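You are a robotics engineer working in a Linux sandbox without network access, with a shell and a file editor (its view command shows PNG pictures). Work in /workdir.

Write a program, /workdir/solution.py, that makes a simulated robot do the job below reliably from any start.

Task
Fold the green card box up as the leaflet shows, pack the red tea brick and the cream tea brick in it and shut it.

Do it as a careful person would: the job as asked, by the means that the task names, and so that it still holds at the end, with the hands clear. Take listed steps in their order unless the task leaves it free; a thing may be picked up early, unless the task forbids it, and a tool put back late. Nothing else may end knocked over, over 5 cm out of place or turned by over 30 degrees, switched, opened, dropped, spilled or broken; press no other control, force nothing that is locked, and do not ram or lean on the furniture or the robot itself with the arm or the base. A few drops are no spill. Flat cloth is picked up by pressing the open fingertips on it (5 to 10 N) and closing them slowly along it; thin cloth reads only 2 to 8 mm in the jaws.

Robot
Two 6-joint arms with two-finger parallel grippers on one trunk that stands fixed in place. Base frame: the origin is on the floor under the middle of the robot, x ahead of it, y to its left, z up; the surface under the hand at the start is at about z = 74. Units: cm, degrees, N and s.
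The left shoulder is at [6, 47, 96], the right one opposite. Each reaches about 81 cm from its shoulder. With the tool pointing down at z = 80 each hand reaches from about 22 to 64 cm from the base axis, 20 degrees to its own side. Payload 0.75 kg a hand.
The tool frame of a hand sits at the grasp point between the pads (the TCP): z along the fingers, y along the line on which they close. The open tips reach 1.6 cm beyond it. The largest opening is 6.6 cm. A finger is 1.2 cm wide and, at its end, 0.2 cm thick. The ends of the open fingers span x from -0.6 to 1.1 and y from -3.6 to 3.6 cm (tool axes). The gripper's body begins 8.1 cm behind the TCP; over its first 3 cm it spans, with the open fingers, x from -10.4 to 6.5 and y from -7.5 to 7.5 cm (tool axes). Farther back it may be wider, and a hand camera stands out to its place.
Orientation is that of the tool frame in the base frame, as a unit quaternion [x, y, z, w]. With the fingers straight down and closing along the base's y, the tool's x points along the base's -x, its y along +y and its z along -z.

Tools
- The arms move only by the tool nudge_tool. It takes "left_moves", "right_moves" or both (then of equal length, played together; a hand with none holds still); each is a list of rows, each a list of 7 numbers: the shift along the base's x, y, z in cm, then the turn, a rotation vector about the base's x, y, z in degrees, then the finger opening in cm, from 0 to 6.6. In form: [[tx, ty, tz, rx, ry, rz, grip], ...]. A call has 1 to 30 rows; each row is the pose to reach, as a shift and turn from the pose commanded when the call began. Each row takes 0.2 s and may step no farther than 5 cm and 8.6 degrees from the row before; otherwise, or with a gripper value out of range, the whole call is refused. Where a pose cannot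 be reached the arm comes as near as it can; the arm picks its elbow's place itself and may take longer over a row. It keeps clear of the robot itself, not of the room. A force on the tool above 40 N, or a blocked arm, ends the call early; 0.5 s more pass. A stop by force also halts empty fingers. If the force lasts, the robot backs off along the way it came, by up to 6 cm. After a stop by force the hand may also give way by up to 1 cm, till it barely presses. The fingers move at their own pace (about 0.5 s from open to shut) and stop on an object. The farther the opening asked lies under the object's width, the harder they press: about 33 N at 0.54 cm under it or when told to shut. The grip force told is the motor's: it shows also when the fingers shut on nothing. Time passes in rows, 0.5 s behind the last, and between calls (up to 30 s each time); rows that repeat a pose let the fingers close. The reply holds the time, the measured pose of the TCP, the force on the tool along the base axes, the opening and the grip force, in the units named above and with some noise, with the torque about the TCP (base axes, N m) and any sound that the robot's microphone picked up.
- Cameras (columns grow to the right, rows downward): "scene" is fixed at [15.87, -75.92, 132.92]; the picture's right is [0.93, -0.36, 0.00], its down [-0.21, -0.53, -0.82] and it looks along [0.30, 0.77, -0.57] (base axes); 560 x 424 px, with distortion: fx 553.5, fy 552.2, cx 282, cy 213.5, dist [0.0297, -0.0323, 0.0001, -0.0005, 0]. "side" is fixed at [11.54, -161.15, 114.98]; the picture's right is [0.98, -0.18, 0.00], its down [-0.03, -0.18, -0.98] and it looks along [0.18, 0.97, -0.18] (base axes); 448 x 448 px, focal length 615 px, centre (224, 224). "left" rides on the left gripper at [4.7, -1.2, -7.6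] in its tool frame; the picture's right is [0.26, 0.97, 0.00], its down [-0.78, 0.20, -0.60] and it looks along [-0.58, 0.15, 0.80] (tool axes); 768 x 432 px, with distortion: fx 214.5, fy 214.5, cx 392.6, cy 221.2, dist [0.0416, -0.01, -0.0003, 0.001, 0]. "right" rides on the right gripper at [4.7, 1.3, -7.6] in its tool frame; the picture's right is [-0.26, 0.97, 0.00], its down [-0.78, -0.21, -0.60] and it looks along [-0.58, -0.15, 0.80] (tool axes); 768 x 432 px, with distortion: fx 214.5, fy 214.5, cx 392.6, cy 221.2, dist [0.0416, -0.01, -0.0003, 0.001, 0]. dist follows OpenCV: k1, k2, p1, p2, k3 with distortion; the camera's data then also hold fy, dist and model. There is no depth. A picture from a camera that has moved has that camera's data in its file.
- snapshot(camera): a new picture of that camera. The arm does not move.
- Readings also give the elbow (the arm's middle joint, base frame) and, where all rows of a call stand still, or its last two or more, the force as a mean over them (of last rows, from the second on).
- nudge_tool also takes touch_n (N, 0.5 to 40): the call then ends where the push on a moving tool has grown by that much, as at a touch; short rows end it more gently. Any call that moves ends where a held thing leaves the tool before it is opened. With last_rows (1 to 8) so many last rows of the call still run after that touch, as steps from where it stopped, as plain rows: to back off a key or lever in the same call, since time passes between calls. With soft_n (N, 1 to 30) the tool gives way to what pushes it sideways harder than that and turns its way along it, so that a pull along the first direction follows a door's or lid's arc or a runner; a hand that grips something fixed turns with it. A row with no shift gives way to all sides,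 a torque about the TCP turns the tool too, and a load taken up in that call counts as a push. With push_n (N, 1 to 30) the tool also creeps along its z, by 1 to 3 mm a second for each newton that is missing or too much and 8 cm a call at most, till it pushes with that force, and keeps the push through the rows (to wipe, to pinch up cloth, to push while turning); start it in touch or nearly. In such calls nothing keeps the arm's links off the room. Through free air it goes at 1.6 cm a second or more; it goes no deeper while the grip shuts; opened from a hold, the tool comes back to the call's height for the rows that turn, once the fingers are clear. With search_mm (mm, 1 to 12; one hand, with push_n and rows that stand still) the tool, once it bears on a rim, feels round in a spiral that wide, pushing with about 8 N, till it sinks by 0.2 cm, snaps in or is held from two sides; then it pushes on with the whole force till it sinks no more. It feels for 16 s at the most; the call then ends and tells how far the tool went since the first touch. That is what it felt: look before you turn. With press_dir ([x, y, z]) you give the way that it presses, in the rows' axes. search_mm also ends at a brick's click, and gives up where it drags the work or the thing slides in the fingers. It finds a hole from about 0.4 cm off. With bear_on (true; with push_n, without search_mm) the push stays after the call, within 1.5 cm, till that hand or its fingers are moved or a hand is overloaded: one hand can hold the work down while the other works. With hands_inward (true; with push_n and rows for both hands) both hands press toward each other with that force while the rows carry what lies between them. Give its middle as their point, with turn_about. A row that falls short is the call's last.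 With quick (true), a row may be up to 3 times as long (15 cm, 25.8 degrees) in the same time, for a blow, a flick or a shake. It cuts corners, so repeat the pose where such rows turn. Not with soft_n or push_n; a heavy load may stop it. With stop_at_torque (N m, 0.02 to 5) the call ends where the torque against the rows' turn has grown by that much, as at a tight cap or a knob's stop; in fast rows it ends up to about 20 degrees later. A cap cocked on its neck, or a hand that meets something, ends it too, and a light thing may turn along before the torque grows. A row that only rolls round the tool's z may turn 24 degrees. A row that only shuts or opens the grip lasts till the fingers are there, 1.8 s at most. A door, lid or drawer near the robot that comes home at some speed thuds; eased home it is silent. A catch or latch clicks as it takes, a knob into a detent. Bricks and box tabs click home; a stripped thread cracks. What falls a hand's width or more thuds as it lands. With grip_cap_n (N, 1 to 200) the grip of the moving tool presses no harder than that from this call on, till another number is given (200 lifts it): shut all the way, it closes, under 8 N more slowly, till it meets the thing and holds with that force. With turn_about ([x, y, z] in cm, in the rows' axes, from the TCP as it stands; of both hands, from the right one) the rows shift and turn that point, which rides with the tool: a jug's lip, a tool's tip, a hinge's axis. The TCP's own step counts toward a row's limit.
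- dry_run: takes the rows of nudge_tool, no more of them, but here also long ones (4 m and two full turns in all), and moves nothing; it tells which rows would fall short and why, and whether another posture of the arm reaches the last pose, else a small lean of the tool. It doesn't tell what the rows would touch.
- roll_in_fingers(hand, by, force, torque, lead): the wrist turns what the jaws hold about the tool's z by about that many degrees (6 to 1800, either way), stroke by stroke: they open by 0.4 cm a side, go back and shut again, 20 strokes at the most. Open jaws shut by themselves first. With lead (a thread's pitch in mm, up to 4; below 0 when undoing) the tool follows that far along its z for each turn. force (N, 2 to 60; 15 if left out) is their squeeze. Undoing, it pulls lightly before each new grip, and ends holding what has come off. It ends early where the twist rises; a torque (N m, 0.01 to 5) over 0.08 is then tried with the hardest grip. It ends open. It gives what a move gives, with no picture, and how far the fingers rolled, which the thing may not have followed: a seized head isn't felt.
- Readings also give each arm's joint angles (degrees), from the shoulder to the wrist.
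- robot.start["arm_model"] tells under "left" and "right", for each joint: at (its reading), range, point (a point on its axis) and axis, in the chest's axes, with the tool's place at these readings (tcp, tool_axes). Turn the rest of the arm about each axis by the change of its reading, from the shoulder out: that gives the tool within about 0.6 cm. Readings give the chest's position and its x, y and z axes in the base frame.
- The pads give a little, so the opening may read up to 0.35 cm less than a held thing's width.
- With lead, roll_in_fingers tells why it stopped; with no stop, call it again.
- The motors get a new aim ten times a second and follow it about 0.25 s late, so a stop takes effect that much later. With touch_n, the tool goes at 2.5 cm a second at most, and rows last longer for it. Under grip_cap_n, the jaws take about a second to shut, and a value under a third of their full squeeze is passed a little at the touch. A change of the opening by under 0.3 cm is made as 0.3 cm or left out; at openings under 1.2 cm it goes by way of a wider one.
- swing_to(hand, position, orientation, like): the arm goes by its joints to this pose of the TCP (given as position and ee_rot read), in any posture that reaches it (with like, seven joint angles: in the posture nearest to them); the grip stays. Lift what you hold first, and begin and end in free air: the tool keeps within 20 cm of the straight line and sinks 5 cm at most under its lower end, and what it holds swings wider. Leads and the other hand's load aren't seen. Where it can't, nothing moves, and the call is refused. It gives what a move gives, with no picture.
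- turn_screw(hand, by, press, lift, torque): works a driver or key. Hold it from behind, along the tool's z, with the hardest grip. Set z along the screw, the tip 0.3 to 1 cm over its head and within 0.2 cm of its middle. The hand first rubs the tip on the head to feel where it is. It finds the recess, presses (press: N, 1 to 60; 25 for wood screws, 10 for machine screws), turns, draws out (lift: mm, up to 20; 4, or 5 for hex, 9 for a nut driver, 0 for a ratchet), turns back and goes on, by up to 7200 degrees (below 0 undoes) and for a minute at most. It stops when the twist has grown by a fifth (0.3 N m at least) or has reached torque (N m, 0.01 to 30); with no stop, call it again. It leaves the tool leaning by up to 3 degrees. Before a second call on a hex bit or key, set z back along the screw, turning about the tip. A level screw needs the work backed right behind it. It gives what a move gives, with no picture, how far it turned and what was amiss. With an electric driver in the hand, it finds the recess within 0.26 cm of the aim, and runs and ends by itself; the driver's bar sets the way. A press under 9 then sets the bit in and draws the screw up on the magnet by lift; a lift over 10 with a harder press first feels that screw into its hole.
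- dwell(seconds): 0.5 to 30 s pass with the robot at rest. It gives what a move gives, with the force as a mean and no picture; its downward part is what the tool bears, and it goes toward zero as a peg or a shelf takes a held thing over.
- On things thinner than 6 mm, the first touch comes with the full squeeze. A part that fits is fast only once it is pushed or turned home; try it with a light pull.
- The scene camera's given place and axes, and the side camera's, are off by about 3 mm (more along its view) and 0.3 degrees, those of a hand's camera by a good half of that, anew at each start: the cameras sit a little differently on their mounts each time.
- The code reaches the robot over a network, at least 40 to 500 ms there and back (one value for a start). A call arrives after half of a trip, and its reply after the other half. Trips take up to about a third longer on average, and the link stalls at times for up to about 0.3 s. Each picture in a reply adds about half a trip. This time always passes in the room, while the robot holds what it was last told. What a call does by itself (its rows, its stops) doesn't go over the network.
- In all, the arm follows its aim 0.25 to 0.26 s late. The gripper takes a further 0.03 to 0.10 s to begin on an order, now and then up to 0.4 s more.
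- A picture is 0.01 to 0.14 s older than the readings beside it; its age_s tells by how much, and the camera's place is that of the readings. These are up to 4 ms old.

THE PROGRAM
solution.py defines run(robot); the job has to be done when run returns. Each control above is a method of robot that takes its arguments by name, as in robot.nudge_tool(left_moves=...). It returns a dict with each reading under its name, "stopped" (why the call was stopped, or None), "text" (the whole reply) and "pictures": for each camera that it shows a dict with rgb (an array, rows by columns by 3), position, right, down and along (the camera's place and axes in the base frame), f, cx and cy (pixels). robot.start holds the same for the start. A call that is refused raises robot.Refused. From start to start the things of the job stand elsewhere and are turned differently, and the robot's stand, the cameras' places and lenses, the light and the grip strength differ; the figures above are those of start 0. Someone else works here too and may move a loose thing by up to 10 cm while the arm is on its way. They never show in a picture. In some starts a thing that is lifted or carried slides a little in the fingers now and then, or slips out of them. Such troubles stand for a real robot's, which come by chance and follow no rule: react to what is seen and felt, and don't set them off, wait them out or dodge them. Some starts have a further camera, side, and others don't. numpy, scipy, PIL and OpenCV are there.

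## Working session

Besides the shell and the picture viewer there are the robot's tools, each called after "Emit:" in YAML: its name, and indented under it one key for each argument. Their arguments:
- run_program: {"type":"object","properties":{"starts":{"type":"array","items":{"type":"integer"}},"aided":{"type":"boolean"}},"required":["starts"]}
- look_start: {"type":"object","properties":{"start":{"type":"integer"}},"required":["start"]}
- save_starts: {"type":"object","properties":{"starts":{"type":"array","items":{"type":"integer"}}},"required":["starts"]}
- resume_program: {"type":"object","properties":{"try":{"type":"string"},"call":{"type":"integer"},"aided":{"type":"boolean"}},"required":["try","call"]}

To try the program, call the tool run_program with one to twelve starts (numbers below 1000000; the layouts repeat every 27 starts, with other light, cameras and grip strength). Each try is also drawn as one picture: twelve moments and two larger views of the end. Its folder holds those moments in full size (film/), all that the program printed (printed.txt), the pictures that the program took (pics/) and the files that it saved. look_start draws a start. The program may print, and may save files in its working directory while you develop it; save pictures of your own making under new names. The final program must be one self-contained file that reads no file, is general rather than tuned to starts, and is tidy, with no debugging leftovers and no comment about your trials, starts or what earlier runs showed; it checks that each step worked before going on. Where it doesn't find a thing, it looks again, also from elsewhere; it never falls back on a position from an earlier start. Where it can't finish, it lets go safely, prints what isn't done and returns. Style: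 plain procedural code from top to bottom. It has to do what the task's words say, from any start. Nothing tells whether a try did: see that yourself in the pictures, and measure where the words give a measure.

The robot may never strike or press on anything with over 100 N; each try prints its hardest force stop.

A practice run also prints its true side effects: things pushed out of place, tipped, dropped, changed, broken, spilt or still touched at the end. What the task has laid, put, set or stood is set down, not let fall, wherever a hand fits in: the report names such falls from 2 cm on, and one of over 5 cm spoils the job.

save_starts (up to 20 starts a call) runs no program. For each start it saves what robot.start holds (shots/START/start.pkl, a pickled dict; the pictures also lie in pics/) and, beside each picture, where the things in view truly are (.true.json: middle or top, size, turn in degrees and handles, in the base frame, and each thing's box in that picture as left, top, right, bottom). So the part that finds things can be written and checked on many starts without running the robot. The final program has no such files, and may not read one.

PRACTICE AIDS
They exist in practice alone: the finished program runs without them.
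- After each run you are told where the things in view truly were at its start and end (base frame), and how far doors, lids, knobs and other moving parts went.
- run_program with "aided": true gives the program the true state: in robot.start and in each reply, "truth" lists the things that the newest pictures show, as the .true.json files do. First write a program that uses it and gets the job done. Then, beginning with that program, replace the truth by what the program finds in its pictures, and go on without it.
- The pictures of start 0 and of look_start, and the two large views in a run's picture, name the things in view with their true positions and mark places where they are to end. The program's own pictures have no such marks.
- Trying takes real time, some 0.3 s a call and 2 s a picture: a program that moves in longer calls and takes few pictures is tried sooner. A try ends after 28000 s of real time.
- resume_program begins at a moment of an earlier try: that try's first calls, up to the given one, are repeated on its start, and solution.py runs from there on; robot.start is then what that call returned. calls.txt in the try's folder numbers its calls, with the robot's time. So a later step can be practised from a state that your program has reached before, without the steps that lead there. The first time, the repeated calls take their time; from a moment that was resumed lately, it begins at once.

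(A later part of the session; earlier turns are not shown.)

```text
truly, at the end (base frame, cm): green card box middle [43.4, 7.9, 74.1], turned 18.0 degrees; tea brick middle [42.3, 11.8, 75.1], turned -163.0 degrees; green card box inside top [43.3, 8.1, 74.3], turned 18.0 degrees; tea brick middle [43.9, 6.2, 75.1], turned -163.0 degrees; green card box left back ear middle [36.3, 12.6, 76.2], turned to 89.3 degrees (shut 90.0, open 0.0); green card box back wall middle [41.2, 14.6, 76.2], turned to 87.0 degrees (shut 90.0, open 0.0); green card box lid middle [43.2, 8.6, 78.1], turned to 93.9 degrees (shut 90.0, open 0.0); green card box left lid wing middle [36.4, 6.2, 76.6], turned to 91.7 degrees (shut 90.0, open 0.0); green card box left side middle [36.1, 5.6, 76.2], turned to 89.6 degrees (shut 90.0, open 0.0); green card box right lid wing middle [50.1, 10.6, 76.6], turned to 91.2 degrees (shut 90.0, open 0.0); box leaflet middle [63.6, 38.9, 87.3], turned -59.0 degrees; green card box right side middle [50.7, 10.3, 76.2], turned to 89.6 degrees (shut 90.0, open 0.0); green card box wall top middle [45.4, 1.7, 78.3], turned to 90.2 degrees (shut 90.0, open 0.0); green card box left front ear middle [40.6, 0.1, 76.2], turned to 89.5 degrees (shut 90.0, open 0.0); green card box inner wall middle [45.3, 2.0, 76.2], turned to 88.9 degrees (shut 90.0, open 0.0); green card box front wall middle [45.5, 1.3, 76.2], turned to 89.3 degrees (shut 90.0, open 0.0)
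truly, parts that move: green card box right side turns from 90 (shut) to 0 (open) degrees: 0 at the start, 0 to 139.3 on the way, 89.6 at the end; green card box right front ear turns from 90 (shut) to 0 (open) degrees: -0 at the start, -10.4 to 144.1 on the way, 89.5 at the end; green card box right back ear turns from 90 (shut) to 0 (open) degrees: 0 at the start, -10.4 to 146.3 on the way, 89.3 at the end; green card box front wall turns from 90 (shut) to 0 (open) degrees: -0 at the start, -2 to 91 on the way, 89.3 at the end; green card box back wall turns from 90 (shut) to 0 (open) degrees: -0 at the start, -0.9 to 90.6 on the way, 87 at the end; green card box wall top turns from 90 (shut) to 0 (open) degrees: -0 at the start, -0.2 to 103.2 on the way, 90.2 at the end; green card box inner wall turns from 90 (shut) to 0 (open) degrees: 0 at the start, 0 to 102.4 on the way, 88.9 at the end; green card box right lid wing turns from 90 (shut) to 0 (open) degrees: 0 at the start, 0 to 153.4 on the way, 91.2 at the end

start 237: the program ran to its end; ended at 1435 s after 661 calls; force stops 0; side effects: none; picture: runs/101_start237/film.png
truly, at the start (base frame, cm): green card box middle [37.3, 22.4, 74.1], turned 22.0 degrees; tea brick middle [50.6, 2.3, 74.8], turned -117.0 degrees; green card box inside top [37.3, 22.5, 74.3], turned 22.0 degrees; tea brick middle [42.0, -4.6, 74.8], turned 135.0 degrees; green card box left front ear middle [31.8, 10.2, 74.1], turned to -0.0 degrees (shut 90.0, open 0.0); green card box inner wall middle [42.5, 9.7, 74.1], turned to 0.0 degrees (shut 90.0, open 0.0); green card box wall top middle [41.6, 11.8, 74.1], turned to -0.0 degrees (shut 90.0, open 0.0); green card box front wall middle [40.7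, 14.0, 74.1], turned to -0.0 degrees (shut 90.0, open 0.0); box leaflet middle [56.5, 48.4, 87.3], turned -50.0 degrees; green card box right back ear middle [42.9, 34.3, 74.1], turned to 0.0 degrees (shut 90.0, open 0.0); green card box right lid wing middle [38.7, 42.0, 74.1], turned to 0.0 degrees (shut 90.0, open 0.0); green card box left side middle [28.3, 18.7, 74.1], turned to 0.0 degrees (shut 90.0, open 0.0); green card box back wall middle [33.9, 30.7, 74.1], turned to -0.0 degrees (shut 90.0, open 0.0); green card box lid middle [30.7, 38.5, 74.1], turned to 0.0 degrees (shut 90.0, open 0.0); green card box right side middle [46.3, 26.0, 74.1], turned to 0.0 degrees (shut 90.0, open 0.0); green card box right front ear middle [49.8, 17.6, 74.1], turned to -0.0 degrees (shut 90.0, open 0.0)
truly, at the end (base frame, cm): green card box middle [43.5, 3.4, 74.1], turned 40.0 degrees; tea brick middle [55.7, -12.9, 76.5], turned -149.0 degrees; green card box inside top [43.4, 3.5, 74.3], turned 40.0 degrees; tea brick middle [51.5, -13.8, 74.8], turned 36.0 degrees; green card box lid flap middle [30.8, 18.5, 86.4], turned to 61.5 degrees (shut 90.0, open 0.0); green card box right lid wing middle [39.7, 18.9, 82.1], turned to 92.9 degrees (shut 90.0, open 0.0); green card box lid middle [33.8, 14.9, 80.8], turned to -0.7 degrees (shut 90.0, open 0.0); green card box left lid wing middle [28.8, 9.7, 82.1], turned to 92.3 degrees (shut 90.0, open 0.0); green card box right back ear middle [43.3, 12.0, 76.2], turned to 86.7 degrees (shut 90.0, open 0.0); green card box back wall middle [38.0, 9.9, 75.5], turned to 39.5 degrees (shut 90.0, open 0.0); box leaflet middle [56.5, 48.4, 87.3], turned -50.0 degrees; green card box left back ear middle [35.1, 5.0, 76.2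], turned to 87.1 degrees (shut 90.0, open 0.0); green card box left front ear middle [43.9, -5.0, 76.2], turned to 89.5 degrees (shut 90.0, open 0.0); green card box left side middle [37.6, -1.6, 76.2], turned to 88.9 degrees (shut 90.0, open 0.0); green card box right side middle [49.4, 8.3, 76.2], turned to 88.8 degrees (shut 90.0, open 0.0); green card box wall top middle [47.8, -1.7, 78.3], turned to 85.3 degrees (shut 90.0, open 0.0)
truly, parts that move: green card box left front ear turns from 90 (shut) to 0 (open) degrees: -0 at the start, -5.2 to 146.7 on the way, 89.5 at the end; green card box inner wall turns from 90 (shut) to 0 (open) degrees: 0 at the start, 0 to 107.7 on the way, 93.6 at the end; green card box wall top turns from 90 (shut) to 0 (open) degrees: -0 at the start, -0.2 to 103.2 on the way, 85.3 at the end; green card box front wall turns from 90 (shut) to 0 (open) degrees: -0 at the start, -1.6 to 91 on the way, 89.3 at the end; green card box right back ear turns from 90 (shut) to 0 (open) degrees: 0 at the start, -15 to 146.2 on the way, 86.7 at the end; green card box right lid wing turns from 90 (shut) to 0 (open) degrees: 0 at the start, 0 to 155.6 on the way, 92.9 at the end; green card box left side turns from 90 (shut) to 0 (open) degrees: 0 at the start, 0 to 136.8 on the way, 88.9 at the end; green card box back wall turns from 90 (shut) to 0 (open) degrees: -0 at the start, -0.6 to 90.6 on the way, 39.5 at the end
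Stopped: the red brick is not to be seen. Not done: pack the red brick, pack the cream brick, shut the lid.

start 242: the program ran to its end; ended at 2267 s after 1106 calls; force stops 0; side effects: none; picture: runs/101_start242/film.png
truly, at the start (base frame, cm): green card box middle [34.7, 14.0, 74.1], turned 62.0 degrees; tea brick middle [53.5, -14.7, 74.8], turned 51.0 degrees; green card box inside top [34.5, 14.0, 74.3], turned 62.0 degrees; tea brick middle [62.1, 17.1, 74.8], turned 142.0 degrees; green card box right back ear middle [31.5, 26.7, 74.1], turned to 0.0 degrees (shut 90.0, open 0.0); green card box right side middle [39.3, 22.5, 74.1], turned to 0.0 degrees (shut 90.0, open 0.0); green card box right lid wing middle [23.3, 30.1, 74.1], turned to 0.0 degrees (shut 90.0, open 0.0); green card box back wall middle [26.8, 18.2, 74.1], turned to -0.0 degrees (shut 90.0, open 0.0); green card box lid middle [19.4, 22.3, 74.1], turned to 0.0 degrees (shut 90.0, open 0.0); green card box right front ear middle [47.4, 18.1, 74.1], turned to -0.0 degrees (shut 90.0, open 0.0); green card box front wall middle [42.6, 9.7, 74.1], turned to -0.0 degrees (shut 90.0, open 0.0); box leaflet middle [61.1, 42.6, 87.3], turned -53.0 degrees; green card box lid flap middle [12.3, 26.1, 74.1], turned to 0.0 degrees (shut 90.0, open 0.0); green card box wall top middle [44.7, 8.5, 74.1], turned to 0.0 degrees (shut 90.0, open 0.0); green card box left back ear middle [22.3, 9.7, 74.1], turned to 0.0 degrees (shut 90.0, open 0.0); green card box left side middle [30.1, 5.4, 74.1], turned to 0.0 degrees (shut 90.0, open 0.0)
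truly, at the end (base frame, cm): green card box middle [45.7, 4.2, 74.1], turned 23.0 degrees; tea brick middle [44.6, 6.3, 75.1], turned 24.0 degrees; green card box inside top [45.6, 4.4, 74.3], turned 23.0 degrees; tea brick middle [47.0, 2.4, 75.1], turned -157.0 degrees; green card box lid middle [42.9, 10.9, 83.5], turned to 56.4 degrees (shut 90.0, open 0.0); green card box lid flap middle [44.3, 7.5, 88.9], turned to 90.3 degrees (shut 90.0, open 0.0); green card box left lid wing middle [36.8, 6.6, 83.2], turned to 87.9 degrees (shut 90.0, open 0.0); green card box right lid wing middle [50.1, 12.3, 83.2], turned to 87.9 degrees (shut 90.0, open 0.0); green card box back wall middle [42.5, 11.7, 75.8], turned to 53.2 degrees (shut 90.0, open 0.0); green card box left back ear middle [38.2, 8.3, 76.2], turned to 87.4 degrees (shut 90.0, open 0.0); green card box right back ear middle [48.0, 12.5, 76.2], turned to 87.1 degrees (shut 90.0, open 0.0); box leaflet middle [61.1, 42.6, 87.3], turned -53.0 degrees; green card box left front ear middle [43.6, -3.8, 76.2], turned to 89.5 degrees (shut 90.0, open 0.0); green card box left side middle [38.7, 1.3, 76.2], turned to 90.4 degrees (shut 90.0, open 0.0); green card box wall top middle [48.3, -1.8, 78.2], turned to 94.4 degrees (shut 90.0, open 0.0); green card box right side middle [52.7, 7.2, 76.2], turned to 90.4 degrees (shut 90.0, open 0.0)
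truly, parts that move: green card box right back ear turns from 90 (shut) to 0 (open) degrees: 0 at the start, -13.1 to 146.2 on the way, 87.1 at the end; green card box right side turns from 90 (shut) to 0 (open) degrees: 0 at the start, 0 to 140.6 on the way, 90.4 at the end; green card box right lid wing turns from 90 (shut) to 0 (open) degrees: 0 at the start, 0 to 155.7 on the way, 87.9 at the end; green card box back wall turns from 90 (shut) to 0 (open) degrees: -0 at the start, -0.9 to 91.2 on the way, 53.2 at the end; green card box lid turns from 90 (shut) to 0 (open) degrees: 0 at the start, -19.7 to 93.7 on the way, 56.4 at the end; green card box right front ear turns from 90 (shut) to 0 (open) degrees: -0 at the start, -13.2 to 146.2 on the way, 89.5 at the end; green card box front wall turns from 90 (shut) to 0 (open) degrees: -0 at the start, -2.6 to 91.5 on the way, 89.3 at the end; green card box lid flap turns from 90 (shut) to 0 (open) degrees: 0 at the start, -54.3 to 151.5 on the way, 90.3 at the end
Stopped: the lid does not stay shut. Not done: shut the lid.

start 216: the program ran to its end; ended at 1573 s after 674 calls; force stops 0; side effects: none; picture: runs/101_start216/film.png
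truly, at the start (base frame, cm): green card box middle [45.2, 8.4, 74.1], turned 165.0 degrees; tea brick middle [38.1, -31.0, 74.8], turned -2.0 degrees; green card box inside top [45.1, 8.3, 74.3], turned 165.0 degrees; tea brick middle [57.0, -30.6, 74.8], turned 46.0 degrees; green card box right side middle [35.8, 11.0, 74.1], turned to 0.0 degrees (shut 90.0, open 0.0); green card box right front ear middle [38.3, 19.8, 74.1], turned to -0.0 degrees (shut 90.0, open 0.0); green card box right back ear middle [33.5, 2.4, 74.1], turned to 0.0 degrees (shut 90.0, open 0.0); green card box front wall middle [47.6, 17.1, 74.1], turned to -0.0 degrees (shut 90.0, open 0.0); green card box back wall middle [42.8, -0.2, 74.1], turned to -0.0 degrees (shut 90.0, open 0.0); green card box wall top middle [48.2, 19.4, 74.1], turned to -0.0 degrees (shut 90.0, open 0.0); green card box lid flap middle [38.5, -16.1, 74.1], turned to 0.0 degrees (shut 90.0, open 0.0); green card box inner wall middle [48.8, 21.7, 74.1], turned to 0.0 degrees (shut 90.0, open 0.0); green card box right lid wing middle [32.1, -6.3, 74.1], turned to 0.0 degrees (shut 90.0, open 0.0); green card box lid middle [40.6, -8.4, 74.1], turned to 0.0 degrees (shut 90.0, open 0.0); green card box left side middle [54.6, 5.8, 74.1], turned to 0.0 degrees (shut 90.0, open 0.0); green card box left front ear middle [57.0, 14.7, 74.1], turned to -0.0 degrees (shut 90.0, open 0.0)
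truly, at the end (base frame, cm): green card box middle [44.8, 5.5, 74.1], turned 20.0 degrees; tea brick middle [43.6, 9.2, 75.1], turned 20.0 degrees; green card box inside top [44.7, 5.7, 74.3], turned 20.0 degrees; tea brick middle [45.1, 3.9, 75.1], turned 19.0 degrees; green card box left back ear middle [37.5, 9.8, 76.2], turned to 89.3 degrees (shut 90.0, open 0.0); green card box back wall middle [42.3, 12.1, 76.2], turned to 86.8 degrees (shut 90.0, open 0.0); green card box right back ear middle [47.5, 13.5, 76.2], turned to 89.3 degrees (shut 90.0, open 0.0); green card box lid middle [44.5, 6.2, 78.4], turned to 91.8 degrees (shut 90.0, open 0.0); green card box left lid wing middle [37.9, 3.4, 76.9], turned to 90.6 degrees (shut 90.0, open 0.0); green card box left side middle [37.6, 2.8, 76.2], turned to 89.6 degrees (shut 90.0, open 0.0); green card box right lid wing middle [51.3, 8.4, 76.9], turned to 91.5 degrees (shut 90.0, open 0.0); green card box left front ear middle [42.3, -2.5, 76.2], turned to 89.5 degrees (shut 90.0, open 0.0); green card box right side middle [52.0, 8.1, 76.2], turned to 89.6 degrees (shut 90.0, open 0.0); green card box wall top middle [47.1, -0.7, 78.3], turned to 86.7 degrees (shut 90.0, open 0.0); green card box lid flap middle [46.8, 0.1, 76.9], turned to 87.2 degrees (shut 90.0, open 0.0); green card box front wall middle [47.2, -1.0, 76.2], turned to 89.3 degrees (shut 90.0, open 0.0)
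truly, parts that move: green card box right side turns from 90 (shut) to 0 (open) degrees: 0 at the start, 0 to 137.1 on the way, 89.6 at the end; green card box right front ear turns from 90 (shut) to 0 (open) degrees: -0 at the start, -5.8 to 146.7 on the way, 89.5 at the end; green card box right back ear turns from 90 (shut) to 0 (open) degrees: 0 at the start, -5.8 to 146.4 on the way, 89.3 at the end; green card box front wall turns from 90 (shut) to 0 (open) degrees: -0 at the start, -2.3 to 90.8 on the way, 89.3 at the end; green card box back wall turns from 90 (shut) to 0 (open) degrees: -0 at the start, -1 to 90.8 on the way, 86.8 at the end; green card box wall top turns from 90 (shut) to 0 (open) degrees: -0 at the start, -0.2 to 104.2 on the way, 86.7 at the end; green card box lid flap turns from 90 (shut) to 0 (open) degrees: 0 at the start, -48.9 to 126 on the way, 87.2 at the end; green card box inner wall turns from 90 (shut) to 0 (open) degrees: 0 at the start, 0 to 99.5 on the way, 92.3 at the end

start 219: the program ran to its end; ended at 1397 s after 637 calls; force stops 0; side effects: none; picture: runs/101_start219/film.png
truly, at the start (base frame, cm): green card box middle [45.7, 4.0, 74.1], turned -22.0 degrees; tea brick middle [48.5, -24.6, 74.8], turned 149.0 degrees; green card box inside top [45.8, 4.1, 74.3], turned -22.0 degrees; tea brick middle [63.7, -20.3, 74.8], turned -175.0 degrees; green card box inner wall middle [40.5, -8.7, 74.1], turned to 0.0 degrees (shut 90.0, open 0.0); green card box left side middle [36.7, 7.6, 74.1], turned to 0.0 degrees (shut 90.0, open 0.0); green card box wall top middle [41.4, -6.6, 74.1], turned to -0.0 degrees (shut 90.0, open 0.0); green card box left back ear middle [40.1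, 15.9, 74.1], turned to 0.0 degrees (shut 90.0, open 0.0); green card box left front ear middle [33.3, -0.8, 74.1], turned to -0.0 degrees (shut 90.0, open 0.0); green card box front wall middle [42.3, -4.3, 74.1], turned to -0.0 degrees (shut 90.0, open 0.0); green card box right front ear middle [51.2, -8.2, 74.1], turned to -0.0 degrees (shut 90.0, open 0.0); green card box back wall middle [49.1, 12.3, 74.1], turned to -0.0 degrees (shut 90.0, open 0.0); green card box left lid wing middle [44.3, 23.6, 74.1], turned to 0.0 degrees (shut 90.0, open 0.0); green card box lid middle [52.3, 20.1, 74.1], turned to 0.0 degrees (shut 90.0, open 0.0); green card box right side middle [54.7, 0.3, 74.1], turned to 0.0 degrees (shut 90.0, open 0.0); green card box right back ear middle [58.1, 8.5, 74.1], turned to 0.0 degrees (shut 90.0, open 0.0)
truly, at the end (base frame, cm): green card box middle [42.6, 6.9, 74.1], turned 18.0 degrees; tea brick middle [41.7, 10.7, 75.1], turned -165.0 degrees; green card box inside top [42.5, 7.1, 74.3], turned 18.0 degrees; tea brick middle [43.3, 5.1, 75.1], turned -162.0 degrees; green card box left back ear middle [35.5, 11.5, 76.2], turned to 89.3 degrees (shut 90.0, open 0.0); green card box back wall middle [40.4, 13.6, 76.2], turned to 86.9 degrees (shut 90.0, open 0.0); green card box right back ear middle [45.6, 14.9, 76.2], turned to 89.3 degrees (shut 90.0, open 0.0); green card box lid middle [42.4, 7.6, 78.2], turned to 93.6 degrees (shut 90.0, open 0.0); green card box left lid wing middle [35.6, 5.1, 76.7], turned to 90.2 degrees (shut 90.0, open 0.0); green card box left side middle [35.3, 4.5, 76.2], turned to 89.6 degrees (shut 90.0, open 0.0); green card box right lid wing middle [49.3, 9.6, 76.7], turned to 90.8 degrees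 (shut 90.0, open 0.0); green card box right side middle [49.9, 9.3, 76.2], turned to 89.6 degrees (shut 90.0, open 0.0); green card box left front ear middle [39.8, -0.9, 76.2], turned to 89.5 degrees (shut 90.0, open 0.0); green card box wall top middle [44.7, 0.7, 78.3], turned to 90.6 degrees (shut 90.0, open 0.0); green card box lid flap middle [44.4, 1.5, 76.5], turned to 85.8 degrees (shut 90.0, open 0.0); green card box inner wall middle [44.6, 1.0, 76.2], turned to 88.4 degrees (shut 90.0, open 0.0)
truly, parts that move: green card box inner wall turns from 90 (shut) to 0 (open) degrees: 0 at the start, 0 to 103.5 on the way, 88.4 at the end; green card box left side turns from 90 (shut) to 0 (open) degrees: 0 at the start, 0 to 138.9 on the way, 89.6 at the end; green card box wall top turns from 90 (shut) to 0 (open) degrees: -0 at the start, -0.1 to 105.4 on the way, 90.6 at the end; green card box left back ear turns from 90 (shut) to 0 (open) degrees: 0 at the start, -9.7 to 146.6 on the way, 89.3 at the end; green card box left front ear turns from 90 (shut) to 0 (open) degrees: -0 at the start, -9.8 to 146.1 on the way, 89.5 at the end; green card box front wall turns from 90 (shut) to 0 (open) degrees: -0 at the start, -2.5 to 90.9 on the way, 89.3 at the end; green card box right front ear turns from 90 (shut) to 0 (open) degrees: -0 at the start, -4.4 to 145 on the way, 89.5 at the end; green card box back wall turns from 90 (shut) to 0 (open) degrees: -0 at the start, -1 to 90.6 on the way, 86.9 at the end
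```

```bash
cd /workdir && sed -n '/mark raise the back/,$p' runs/101_start237/log.txt | cut -c1-200 | head -120
```

```text
== mark raise the back wall call 420
slide [ 40.7    5.01 -53.59] -> [ 44.   7. -70.] left side- (-1, 0)
#423 l 179/189
#430 l 187/196 at(44.1,6.7,-70) be+=87
#433 r 173/178
#438 l 88/125 d(0.5,-0.2,-0.0) tilt (2, 74.3)
#440 tipped 14.0 is -1/-0/0 tilt 13
#443 lowered is nan/8/1
#445 back up is 91/13/1
#451 l 143/174 d(0.4,-0.4,-0.1) at(45.2,6.0,-71) back=46
== mark fold the wings and the flap in call 451
edge wing+ 125 1.5 (-1, 10, 0)
#458 l 102/125 d(0.5,-0.8,-0.4) top=82 tilt (2, 74.4)
#464 roll wing+ got 0.19->0.19 want 125 miss [ 0.28 -0.05  0.05] is 124 tilt 4
#471 l 114/157 unmet flap unk flap d(0.3,-0.3,-0.2) inner=97 back=42[47] w+=74[86]
#473 l 163/208 unmet w+ flap=-1[-4]
#475 l 185/204 back=42 w+=74
edge wing+ 163 1.5 (-1, 45, 0)
#483 l 117/143 d(0.5,-0.4,0.2) tilt (2, 74.3)
#488 roll wing+ got 0.19->0.3 want 163 miss [-0.28  0.17 -0.4 ] is 156 tilt 4
#495 l 153/173 unk flap flap=-31[-7] w+=93
#497 l 164/209 unmet flap unk flap
#499 l 243/270 unmet flap unk flap
#502 l 139/173 unk flap flap=-31[-17]
#505 l 255/302 flap=-31[-20]
edge wing- 125 1.5 (-1, 0, 0)
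#512 l 111/176 unmet w- d(0.5,0.1,-0.3)
#514 l 151/181 d(0.3,-0.2,-0.4)
#521 roll wing- got 0.19->0.19 want 125 miss [ 0.08 -0.33  0.01] is 121
#528 l 210/257 unk flap flap=-31[-23] w-=72
#530 l 213/223 flap=-31
edge wing- 163 1.5 (1, 45, 0)
#538 l 250/330 at(45.2,6.5,-73) top=85 tilt (2, 74.4)
#545 roll wing- got 0.19->0.32 want 163 miss [ 0.04 -0.41 -0.11] is 154 tilt 3
#552 l 195/225 inner=94[97] w-=92
edge flap 112 1.5 (-1, 0, -0.45)
#558 l 169/181 d(0.5,-1.1,-0.7) back=39 flap=-31 tilt (2, 74.4)
#565 roll flap got 0.19->0.19 want 112 miss [-0.54  0.2   0.3 ] is 108
#572 l 171/177 d(0.3,-0.4,-0.2) flap=62
== mark pack the red brick call 572
#576 brick red 0.91 [ 59.7 -17.9 208. ] d(0.2,-0.3,0)
slide [ 45.02   6.75 -74.16] -> [ 44.   3. -50.] left side- (-1, 10)
#579 l 166/174
#586 l 157/163 at(43.8,3.1,-50)
#589 r 227/250
carry red [ 59.75 -17.9   28.  ] -> [41.98  5.27 40.19] right (-1, 18, 0) 1.3
#591 brick red 0.90 [ 59.8 -17.9 208. ] d(0.3,-0.3,0)
grasp 4.32
JAM 595 the red brick is not in the box
Looking again: stopped in row 11 (right hand): the held thing left the tool; the commanded pose is now the measured one.
#598 l 160/182
#601 brick red 0.23 [ 56.9 -13.4  32. ] d(1.2,-0.5,1)
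#603 brick red 0.26 [ 56.9 -13.4 212. ] d(1.2,-0.5,1)
#606 brick red 0.18 [ 54.9 -11.1  31. ] d(-0.8,1.8,0)
#620 brick red 0.30 [ 57.  -12.7 215. ] d(1.3,0.2,4)
#622 brick red 0.33 [ 56.8 -12.7 212. ] d(1.1,0.2,1)
#624 brick red 0.31 [ 56.8 -12.7 212. ] d(1.1,0.2,1)
#626 brick red 0.30 [ 57.1 -12.6 214. ] d(1.4,0.3,3)
#628 brick red 0.27 [ 57.3 -13.1 215. ] d(1.6,-0.2,4)
#642 brick red 0.30 [ 57.  -12.7 215. ] d(1.3,0.2,4)
#644 brick red 0.24 [ 57.2 -13.9 214. ] d(1.5,-1.0,3)
#646 brick red 0.34 [ 56.9 -12.7 212. ] d(1.2,0.2,1)
#648 brick red 0.25 [ 57.2 -13.7 212. ] d(1.5,-0.8,1)
#650 brick red 0.30 [ 56.8 -12.7 212. ] d(1.1,0.2,1)
#652 brick red 0.25 [ 56.9 -13.8 213. ] d(1.2,-0.9,2)
#654 brick red 0.31 [ 57.1 -12.6 214. ] d(1.4,0.3,3)
#656 brick red 0.25 [ 57.4 -13.6 214. ] d(1.7,-0.7,3)
#658 brick red 0.25 [ 57.2 -13.1 215. ] d(1.5,-0.2,4)
#660 brick red 0.27 [ 56.4 -14.6 211. ] d(0.7,-1.7,0)
Stopped: the red brick is not to be seen. Not done: pack the red brick, pack the cream brick, shut the lid.
```

```bash
cd /workdir && sed -n '/mark raise the back/,$p' runs/101_start242/log.txt | cut -c1-180 | head -190
```

```text
== mark raise the back wall call 384
slide [ 40.32   5.28 -52.69] -> [ 44.   7. -70.] left side- (-1, 0)
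#387 l 167/185 at(40.4,5.4,-53)
#394 l 168/182 at(44.1,7.0,-70)
#397 r 165/179 d(0.8,-0.2,-0.2)
#402 l 78/110 tilt (2, 74.4)
#404 tipped 14.0 is -1/-0/0 tilt 13
#407 lowered is nan/8/1
#409 back up is 91/13/1
#415 l 203/238 d(0.8,0.1,-0.4) back=46
== mark fold the wings and the flap in call 415
edge wing+ 125 1.5 (-1, 10, 0)
#422 l 95/127 d(0.7,-0.2,-0.6) top=85 inner=95 tilt (2, 74.4)
#428 roll wing+ got 0.19->0.19 want 125 miss [ 0.19 -0.16  0.2 ] is 124 tilt 4
#435 l 105/150 unmet flap unk flap back=41[47] w+=74[89]
#437 l 155/209 unmet w+ flap=-1[-6] w+=74[86]
#439 l 177/200 back=41 w+=74
edge wing+ 163 1.5 (-1, 45, 0)
#448 l 106/136 d(1.0,-0.2,0.1) tilt (2, 74.3)
#454 roll wing+ got 0.19->0.32 want 163 miss [-0.02  0.37 -0.06] is 156 tilt 4
#461 l 139/173 unk flap top=88[83] inner=91[97] flap=-29[-8] w+=93
#463 l 170/203 d(0.9,0.1,0.0) flap=-29
edge wing- 125 0.8 (-1, 0, 0)
#470 l 103/167 unmet top d(1.6,-1.4,-0.4) at(45.1,5.7,-71) flap=-29[-32]
#477 roll wing- got 0.19->0.27 want 125 miss [-0.1  -1.03 -0.37] is 118 tilt 4
#484 l 183/254 unmet w+ unk flap d(1.0,-0.4,0.1) at(44.7,6.6,-71) lid=-8[0] w-=70[76]
#486 l 209/254 unmet w- d(0.7,-0.1,-0.4) flap=-28[-26]
#488 l 194/237 flap=-28 w+=93 w-=70
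edge wing- 163 1.5 (1, 45, 0)
#494 l 207/324 unmet w+ d(1.1,-0.3,-0.7) top=91[83] back=40[34] tilt (2, 74.4)
#496 l 128/172 d(0.8,-0.1,0.2) tilt (2, 74.4)
#503 roll wing- got 0.19->0.35 want 163 miss [-0.01 -0.33 -0.16] is 154 tilt 3
#510 l 201/247 at(44.3,7.2,-72) inner=88[97] w-=92
edge flap 112 1.5 (-1, 0, -0.45)
#516 l 115/132
#522 roll flap got 0.19->0.19 want 112 miss [-0.13  0.06  0.2 ] is 112
#529 l 134/167 back=35 flap=65[52]
edge flap 118 1.5 (1, 0, -0.45)
#535 l 221/284 d(1.0,-0.2,-0.4) back=35[31] flap=65[59]
#541 roll flap got 0.19->0.19 want 118 miss [ 0.06 -0.06  0.11] is 119
#548 l 195/243 flap=70[54]
edge flap 124 1.5 (1, 0, -0.45)
#554 l 186/261 at(44.5,6.5,-72) back=30
#560 roll flap got 0.19->0.19 want 124 miss [0.39 0.01 0.21] is 125
#567 l 174/239 d(0.9,-0.2,0.4) flap=74[49]
edge flap 130 1.5 (1, 0, -0.45)
#573 l 204/255 back=23
#580 roll flap got 0.27->0.38 want 130 miss [ 1.5  -0.05  1.34] is 150
#587 l 133/190 flap=84[60]
== mark pack the red brick call 587
#591 brick red 0.88 [ 54.  -14.9  51. ] d(0.5,-0.2,0)
slide [ 44.33   6.42 -71.91] -> [ 44.   5. -50.] left side- (-1, 0)
#594 l 168/186 back=18[22]
#601 l 176/192 d(0.8,0.1,0.1) at(44.2,5.2,-50)
#604 r 216/254 d(0.7,-0.1,0.1) back=18 w-=92
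carry red [ 54.   -14.85  51.  ] -> [42.28  7.25 39.81] right (-1, 25, 0) 1.1
#606 brick red 0.81 [ 54.1 -14.9  51. ] d(0.6,-0.2,0)
grasp 4.35
#619 brick red 0.69 [42.3  7.2 40. ] d(1.0,0.0,0)
#621 r 216/254
== mark pack the cream brick call 621
#624 brick cream 0.96 [ 62.7  17.1 142. ] d(0.6,0.0,0)
slide [ 44.12   5.04 -50.24] -> [ 44.   5. -65.] left side- (-1, 0)
#626 l 167/187 d(0.7,-0.0,-0.6)
#633 l 172/184 at(44.0,5.2,-65)
#635 l 151/183
carry cream [ 62.75  17.15 -38.  ] -> [44.92  3.16 25.22] left (-1, 18, -14) 0.9
#637 brick cream 0.91 [ 62.8  17.  142. ] d(0.7,-0.1,0)
grasp 4.43
#651 brick cream 0.88 [ 45.3   3.2 204. ] d(0.8,0.0,-1)
#653 l 148/184
== mark shut the lid call 653
#656 r 80/131 unmet flap back=18[15] w-=92
#659 r 226/265 unk flap
#661 r 169/201 unk flap
#664 r 148/158 unk flap back=18[12] flap=84[77]
#667 r 129/156
#672 l 149/178 flap=84[81] w+=93[99]
#675 back up is 90/2/85
stop gave [ 6.7  -0.02  0.43] [7.87 0.55 0.42]
#680 r 63/74 at(45.2,3.6,-65) back=91 lid=68 flap=85[60] be+=90[87] be-=90[86]
#681 beside 68 edge 6.9 is 91/68/85
#688 pushed [ 5.18 -0.34  7.07] is 91/63/121
#696 down [ 5.2  -0.71  4.14] is 91/70/126
#698 eased [ 6.62 -0.23  4.63] is 86/86/106
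#700 off is 86/89/90
#701 r 59/67 unk flap at(45.6,3.0,-66) back=86 lid=89 flap=90[82]
#708 pressed is 91/92/91
see_lid [(18, array([87., 94.])), (-24, array([86., 81.])), (162, array([52., 55.]))]
#718 l 168/181 back=53 lid=55 flap=90[75] be+=87 be-=87
#721 r 77/88
#725 l 92/101 d(0.8,-0.3,-0.9)
#728 back up is 86/75/90
stop gave [7.14 0.03 0.42] [7.61 0.37 0.43]
#733 r 82/91 at(46.3,2.6,-65) back=86[89] lid=85[81] flap=90[60] w+=90[99] w-=89[92]
#735 r 91/129 lid=78[54] flap=90[54]
#737 r 60/92 lid=80 flap=90[60]
#739 r 76/92 lid=79[74]
#740 beside 61 edge 5.7 is 85/79/90
#747 pushed [ 5.08 -0.49  5.79] is 84/75/117
#755 down [ 4.78 -0.76  4.08] is 87/76/127
#757 eased [ 6.52 -0.23  5.05] is 86/86/91
#759 off is 86/87/90
#760 r 69/79 unk flap lid=87 flap=90[82]
#768 pressed is 91/92/91
see_lid [(18, array([87., 94.])), (-62, array([86., 76.])), (148, array([52., 56.]))]
#778 l 155/168 unk flap d(0.9,-0.0,-0.2) back=53 lid=55 flap=90[71]
#781 r 77/88 unk flap
#783 r 195/239 unmet w- flap=90[74]
#785 r 217/236 w-=89[85]
#790 l 94/103
#793 back up is 85/77/90
stop gave [ 7.05 -0.1   0.45] [7.61 0.39 0.46]
#798 r 71/117 d(0.6,-0.2,-1.1) back=86[90] lid=84 flap=90[60]
#800 r 77/94 d(0.9,-0.1,-1.0) lid=77[72]
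#801 beside 61 edge 6.4 is 85/77/90
#808 pushed [ 5.15 -0.42  6.53] is 84/74/114
#816 down [ 4.8  -0.85  4.09] is 86/77/127
#818 eased [ 6.51 -0.16  4.86] is 86/87/93
#820 off is 86/88/90
#821 r 70/78 unk flap at(46.9,2.0,-65) lid=88[85] flap=90[82]
#828 pressed is 91/92/91
see_lid [(15, array([87., 94.])), (-24, array([86., 82.])), (162, array([52., 56.]))]
#838 l 169/183 d(0.9,-0.0,-0.2) back=53 lid=56 flap=90[72]
#841 r 77/89
#845 l 100/109 d(0.8,-0.2,-0.6)
#848 back up is 80/63/90
stop gave [5.79 0.01 0.43] [7.74 0.86 0.45]
#854 r 81/94 at(48.1,0.3,-64) back=85[89] lid=79[73] flap=82[58]
#856 r 83/94
#858 r 82/94 flap=82[61]
#860 r 76/96
#861 beside 58 edge 6.5 is 85/76/82
#868 pushed [ 4.87 -0.41  6.69] is 84/73/120
#876 down [ 4.45 -0.84  3.93] is 86/76/128
#878 eased [ 6.42 -0.02  5.22] is 86/83/100
#880 off is 86/84/90
#881 r 70/76 lid=84 flap=90[85]
#888 pressed is 91/92/91
see_lid [(18, array([87., 94.])), (-61, array([86., 76.])), (152, array([52., 56.]))]
#898 l 159/172 unk flap d(0.9,-0.0,-0.0) back=53 lid=55 flap=90[71]
#901 l 193/212 unk flap
#903 l 196/223 unmet w+ unk flap
#906 l 254/280 unk flap,w+
#909 l 185/199 unk flap w+=87
#912 l 224/232 unk flap
slide [ 48.54  -0.04 -63.66] -> [ 44.   7. -70.] right side- (1, -10)
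#915 r 203/250 unk flap
#917 r 230/287 d(0.8,-0.2,-0.3)
#925 r 200/245 at(44.0,7.0,-70)
#927 r 79/89
#931 l 119/125
#934 back up is 74/61/nan
stop gave [ 5.43 -0.09  0.45] [7.72 1.29 0.42]
#941 r 71/96 at(45.0,5.3,-70) back=85[89] lid=80[75] flap=82[60]
#943 r 70/95
#945 r 71/96
#947 r 72/94 lid=77[72]
#948 beside 59 edge 6.5 is 84/76/82
#955 pushed [ 5.1  -0.58  6.7 ] is 84/73/113
#963 down [ 4.68 -0.98  4.09] is 87/75/128
#965 eased [ 6.57 -0.23  5.  ] is 86/85/97
#967 off is 86/85/90
#968 r 57/77 unk flap lid=85 flap=90[82]
#975 pressed is 91/92/91
see_lid [(14, array([87., 94.])), (-30, array([86., 82.])), (105, array([54., 54.]))]
#985 l 113/129 back=53 lid=56 flap=90[69]
#988 r 78/89 d(1.0,-0.0,-0.7)
#992 l 109/116
#995 back up is 86/74/90
stop gave [7.22 0.   0.47] [7.72 0.48 0.49]
#1000 r 84/99 at(45.7,5.0,-68) back=86[89] lid=86[82] flap=90[60]
#1002 r 73/96 lid=79[73] w-=88
#1004 r 85/130 lid=78[54] flap=90[54]
#1006 r 71/97 lid=80[75] flap=90[60]
#1007 beside 66 edge 5.6 is 85/80/90
#1014 pushed [ 5.18 -0.55  5.71] is 84/76/119
#1022 down [ 5.03 -0.7   4.17] is 86/79/126
#1024 eased [ 6.32 -0.38  4.75] is 86/86/117
#1026 off is 87/92/90
#1027 r 73/79 unk flap top=94[83] inner=85[97] lid=93[89] flap=90[82]
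#1034 pressed is 91/92/95
see_lid [(16, array([87., 94.])), (-28, array([86., 82.])), (108, array([54., 55.]))]
#1044 l 114/127 back=53 lid=56 flap=90[72]
#1047 r 79/90
#1051 l 110/117
#1054 back up is 85/78/90
stop gave [ 7.16 -0.12  0.51] [7.71 0.3  0.53]
#1061 r 83/137 unmet s- back=86[90] lid=84[87] flap=90[61]
#1063 r 72/92 lid=79[74]
```

```bash
cd /workdir && cat src/75_bricks.py
```

```text
# ---------------------------------------------------------------- the tea bricks

BEDS = {'red': -2.9, 'cream': 2.2}  # where the bricks' middles go along u
OVER_WALL, OVER_BRICK = 5.8, 4.0  # how high a brick is lifted to go in, and to pass the other one


def spot_brick(hand, colour, middle):
    """Seeks a brick near some place with a hand's camera, from where that is."""
    view = take(hand)
    score, *place = find_brick(view, colour, find_brick(view, colour, middle, 13, 0.25)[1:3], 1, 0.1)
    report_brick(colour, score, place)  # dev
    if score > 0.48:
        BRICKS[colour] = np.array(place)
    return score > 0.48


def seek_brick(colour, views=()):
    """Picks what looks like a brick in pictures of the whole table, and makes sure of it from close by."""
    BRICKS.pop(colour, None)
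    for attempt in range(2):
        guesses = [find_brick(view, colour, (50, 0), 40, 0.25) for view in (views if views and not attempt else overview())]
        for _, x, y, _ in sorted(guesses, key=lambda guess: -guess[0]):
            place = np.array([x, y, TABLE])
            hand = min(HANDS, key=lambda hand: np.linalg.norm(place - ARM[hand]['shoulder']))
            park(other(hand))
            for pose in itertools.islice(viewpoints(hand, place, 20), 1 + attempt):
                travel(hand, *pose)
                if spot_brick(hand, colour, place):
                    return
    raise GiveUp(f'the {colour} brick is not to be seen')


def on_brick(brick, style, grip, lift=0.0):
    """Tool pose with the fingers on the long sides of a brick (x, y, angle) that is some way above the table."""
    flip, tilt, lean = style
    M = across(heading(brick[2] - 90), lean, (flip, tilt))
    height = 0.4 + corner((flip, tilt)) + abs(np.sin(lean * RAD)) * max(grip, BRICK[1]) / 2
    return np.array([*brick[:2], TABLE + height + lift]) - M @ TIP, M, grip


def brick_outline(brick):
    return np.array(block(np.linspace(-4.5, 4.5, 5), (-2.2, 0, 2.2), [0])) @ turn(EZ * brick[2]).T + [*brick[:2], TABLE]


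def carry_path(brick, goal):
    """Places for a brick on its way to a goal, round the lid if that stands up in between."""
    card, f = raised_card(), np.linspace(0, 1, 11)[:, None]
    high = card[card[:, 2] > TABLE + 5.5][::3]
    vias = np.vstack([(brick + goal)[:2] / 2, np.array(block(range(24, 66, 3), range(-30, 45, 3), [0]))[:, :2]])
    legs = np.stack([np.linspace(brick[:2], vias, 6), np.linspace(vias, goal[:2], 6)]).reshape(12, -1, 2)
    clear = (np.linalg.norm(legs[:, :, None] - high[:, :2], axis=3) - np.minimum(high[:, 2] - TABLE, 12)).min(2, initial=9)
    wrists = np.c_[legs.reshape(-1, 2), np.full(12 * len(vias), TABLE + 12)]
    clear = np.minimum(clear, gap_to_leaflet(wrists).reshape(12, -1) - 9)
    lengths = np.linalg.norm(vias - brick[:2], axis=1), np.linalg.norm(vias - goal[:2], axis=1)
    k = np.argmin(sum(lengths) + 30 * np.maximum(min(clear[0, 0], clear[-1, 0], 0) - clear.min(0), 0))
    stops = [0, (lengths[0][k] + 1e-6) / (lengths[0][k] + lengths[1][k] + 2e-6), 1]
    return np.hstack([np.interp(f, stops, [brick[n], vias[k, n], goal[n]]) for n in (0, 1)])


def carry_way(path, angles, style, lift, grip=0.0):
    """Tool poses from where a brick lies to over its goal: low, but higher by the other brick and near the goal."""
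    heights = np.interp(np.linalg.norm(path - path[-1], axis=1), (18, 23), (lift, min(lift, 2.2)))
    for brick in BRICKS.values():
        near = np.array([gap_to_brick(brick, np.array([[*place, TABLE]])) < 8 for place in path])
        if np.linalg.norm(brick[:2] - path[0]) > 3:
            heights[near] = np.maximum(heights[near], OVER_BRICK)
    steps = zip(path, np.linspace(*angles, len(path)), np.linspace(style[2], 0, len(path)), heights)
    return [on_brick([*path[0], angles[0]], style, grip)] + [
        on_brick([*place, angle], (*style[:2], lean), grip, height) for place, angle, lean, height in steps]


def plan_carry(hand, brick, goal, lift):
    """The room there is for carrying a brick to a goal, the brick's pose as it is to be taken, and the style."""
    best, path, card = (-np.inf, None, None), carry_path(brick, goal), raised_card()
    card = card[card[:, 2] > TABLE + 5.5]
    for tilt, lean in sorted(itertools.product((0, 10, -10, 18, -18, 25, -25, 32, -32, 38, -38), (0, 8, -8, 14, -14)),
                             key=lambda way: abs(way[0]) + 2.5 * abs(way[1])):
        cost = 0.0007 * tilt ** 2 + 0.03 * abs(lean)
        for flip, half_turn in itertools.product((1, -1), (0, 180)):
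            start, style = np.array([*brick[:2], goal[2] + wrap(brick[2] + half_turn - goal[2])]), (flip, tilt, lean)
            ends = on_brick(start, style, 6.6), on_brick(goal, (flip, tilt, 0), 0)
            most = min(1.5, *(margin(hand, [pose]) / 2 for pose in ends))
            if most - cost > best[0]:
                way = carry_way(path, (start[2], goal[2]), style, lift, 5) + [on_brick(goal, (flip, tilt, 0), 5)]
                most = min(most, room(hand, way[::3]), *(gap_to_hand(pose, card) - 0.5 for pose in way))
                best = max(best, (most - cost, start, style), key=lambda plan: plan[0])
    return best


def best_carry(brick, goal, lift):
    return max([(*plan_carry(hand, brick, goal, lift), hand) for hand in HANDS], key=lambda plan: plan[0])


def take_brick(colour, hand, brick, style):
    """Makes sure of a brick's place from above and takes it by its long sides. Gives that place."""
    park(other(hand))
    travel(hand, *on_brick(brick, style, 6.6, 6))
    if not spot_brick(hand, colour, brick):
        find_again(colour)
    change = BRICKS[colour] - brick
    change[2] = wrap(2 * change[2]) / 2
    if apart(change, 0) > 2.5:
        raise Jam('the brick has been moved')
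    brick = brick + change
    if not is_at(hand, on_brick(brick, style, 6.6, 6)):
        travel(hand, *on_brick(brick, style, 6.6, 6))
    go(hand, *on_brick(brick, style, 6.6, 2.5))
    settle(hand, 0.25)
    if not comes_down(hand, on_brick(brick, style, 6.6), 0.8):
        raise Jam('a finger has landed on something')
    go(hand, grip=0, grip_cap_n=20)
    print(f'grasp {opening(hand)}')  # dev
    if not 3.8 < opening(hand) < 4.9:
        raise Jam('the brick is not in the jaws')
    return brick


def comes_down(hand, pose, within, **options):
    go(hand, *pose, pace=0.8, **options)
    return tool(hand)[0][2] < pose[0][2] + within


def carry(colour, goal, lift, under):
    """Sets a brick down at a goal, on something of some thickness; where it meets something, it is brought back."""
    _, brick, style, hand = best_carry(BRICKS[colour], goal, lift)
    print(f'carry {colour} {brick} -> {goal} {hand} {style} {_:.1f}')  # dev
    brick = take_brick(colour, hand, brick, style)
    way, upright = carry_way(carry_path(brick, goal), (brick[2], goal[2]), style, lift), (*style[:2], 0)
    follow(hand, way[1:], carrying=True)
    settle(hand, 0.15)
    if opening(hand) < 3.8:
        raise Jam('the brick has slipped out')
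    free = (comes_down(hand, on_brick(goal, upright, 0, lift / 2), 0.7, carrying=True)
            and comes_down(hand, on_brick(goal, upright, 0, under), 1.2, push=-EZ * 2, carrying=True))
    if free:
        style = upright
    else:
        print('brought back')  # dev
        follow(hand, way[::-1], push=(0, 0, 0), carrying=True)
        goal = brick
    go(hand, grip=BRICK[1] + 0.6, grip_cap_n=200, push=(0, 0, 0))
    BRICKS[colour] = goal
    go(hand, *on_brick(goal, style, BRICK[1] + 0.6, 7), pace=1.0)
    go(hand, grip=6.6)
    if not free:
        raise Jam('something lies where the brick is to go')
    if not spot_brick(hand, colour, goal):
        find_again(colour)


def can_lie(brick, colour, card):
    """Whether a brick can lie at a place: well on the table, and clear of some card and of all other things."""
    points = brick_outline(brick)
    return (on_table(points).min() > 1 and gap_to_things(points, colour) > 2 and gap_to_brick(brick, card) > 2
            and np.linalg.norm(NOW['floor'] - brick[:2], axis=1).min() > 5)


def draw_near(colour, takers):
    """Draws a brick along the table to where one of some hands can take it, if there is such a place."""
    brick, card = BRICKS[colour], outline_points(X)[::4]
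    spot = np.array([*brick[:2], TABLE + BRICK[2]])

    def gap(step):
        return min(gap_to_brick(brick + step, card), gap_to_things(brick_outline(brick + step), colour))

    for step in sorted(np.array(block(range(-12, 13, 2), range(-20, 21, 2), [0])), key=np.linalg.norm)[2:]:
        if (can_lie(brick + step, colour, card) and min(gap(step * f) for f in (0.25, 0.5, 0.75)) > min(gap(0) - 0.1, 1)
                and any(plan_carry(hand, brick + step, brick + step, 1.5)[0] > 0.8 for hand in takers)):
            spare, way, hand = best_pressing(spot, spot + step * 1.1)
            if spare > 0:
                print(f'drag {colour} {step} {hand}')  # dev
                drag(hand, way)
                BRICKS[colour] = brick + step
                find_again(colour)
                return True
    return False


def find_again(colour):
    """Looks at the place where a brick should be, and all over the table if it is not there."""
    place = np.array([*BRICKS[colour][:2], TABLE])
    hand = min(HANDS, key=lambda hand: np.linalg.norm(place - ARM[hand]['shoulder']))
    park(other(hand))
    for pose in itertools.islice(viewpoints(hand, place, 20), 3):
        travel(hand, *pose)
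        if spot_brick(hand, colour, place):
            return
    seek_brick(colour)


def find_bricks():
    for colour in list(BRICKS):
        find_again(colour)


def working_ground():
    """Points of the card, with its sides up, on its way to the usual pose, and of a finger in front of it there."""
    states = [np.r_[pose, state_with({'side+': 85, 'side-': 85})[3:]] for pose in np.linspace(X[:3], USUAL, 7)[1:]]
    return np.vstack([outline_points(state)[::6] for state in states] + [with_box_at(USUAL, at, 18, 0, 0)])


def move_aside(colour):
    """Sets a brick down out of the way of the folding, or draws it to where the right hand can do that."""
    brick, card = BRICKS[colour], np.vstack([working_ground(), outline_points(X)[::6]])
    takers = [hand for hand in HANDS if plan_carry(hand, brick, brick, 1.5)[0] > 0.1]
    for x, y, _ in sorted(block(range(28, 64, 2), range(-38, 40, 2), [0]), key=lambda place: np.hypot(*(place - brick)[:2])):
        for hand in takers:
            goal = np.array([x, y, own_way(hand, np.array([x, y, 0]))])
            if (np.hypot(*(goal - ARM[hand]['shoulder'])[:2]) < 63 and gap_to_brick(goal, card) > 3
                    and can_lie(goal, colour, card) and plan_carry(hand, brick, goal, 2.4)[0] > 0.1):
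                return carry(colour, goal, 2.4, 0)
    if 'right' in takers or not draw_near(colour, ['right']):
        NOW['left lying'].add(colour)


def clear_ground():
    """Takes the bricks out of the way of the folding."""
    NOW['left lying'] = set()
    for colour in sorted(BRICKS, key=lambda colour: BRICKS[colour][1]):
        till(lambda: colour in NOW['left lying'] or gap_to_brick(BRICKS[colour], working_ground()) > 1.5,
             lambda: move_aside(colour), 5, f'the {colour} brick is in the way')


def bed(colour):
    return np.array([*at(BEDS[colour], 0, 0)[:2], X[2] + 90])


def is_packed(colour):
    """Whether a brick lies in the box, and leaves room for the wings, the flap and the brick still to come."""
    u, v, _ = ((brick_outline(BRICKS[colour]) - at(0, 0, 0)) @ turn(EZ * X[2])).T
    return -6.6 < u.min() and u.max() < (0.3 if 'cream' in BRICKS.keys() - {colour} else 5.3) and np.abs(v).max() < 6.8


def put_in(colour):
    """Brings a brick and the box within one hand's reach, and sets the brick in."""
    if best_carry(BRICKS[colour], BRICKS[colour], 1.5)[0] < 0.3 and draw_near(colour, HANDS):
        return
    arrange(lambda: best_carry(BRICKS[colour], bed(colour), OVER_WALL)[0], (44, 5, -58))
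    hand = best_carry(BRICKS[colour], bed(colour), OVER_WALL)[3]
    park(other(hand))
    look(hand, False)
    if best_carry(BRICKS[colour], bed(colour), OVER_WALL)[0] > -0.2:
        carry(colour, bed(colour), OVER_WALL, CARD)
        look(hand, False)


def pack_brick(colour):
    find_again(colour)
    till(lambda: is_packed(colour), lambda: put_in(colour), 7, f'the {colour} brick is not in the box')
    del BRICKS[colour]
```

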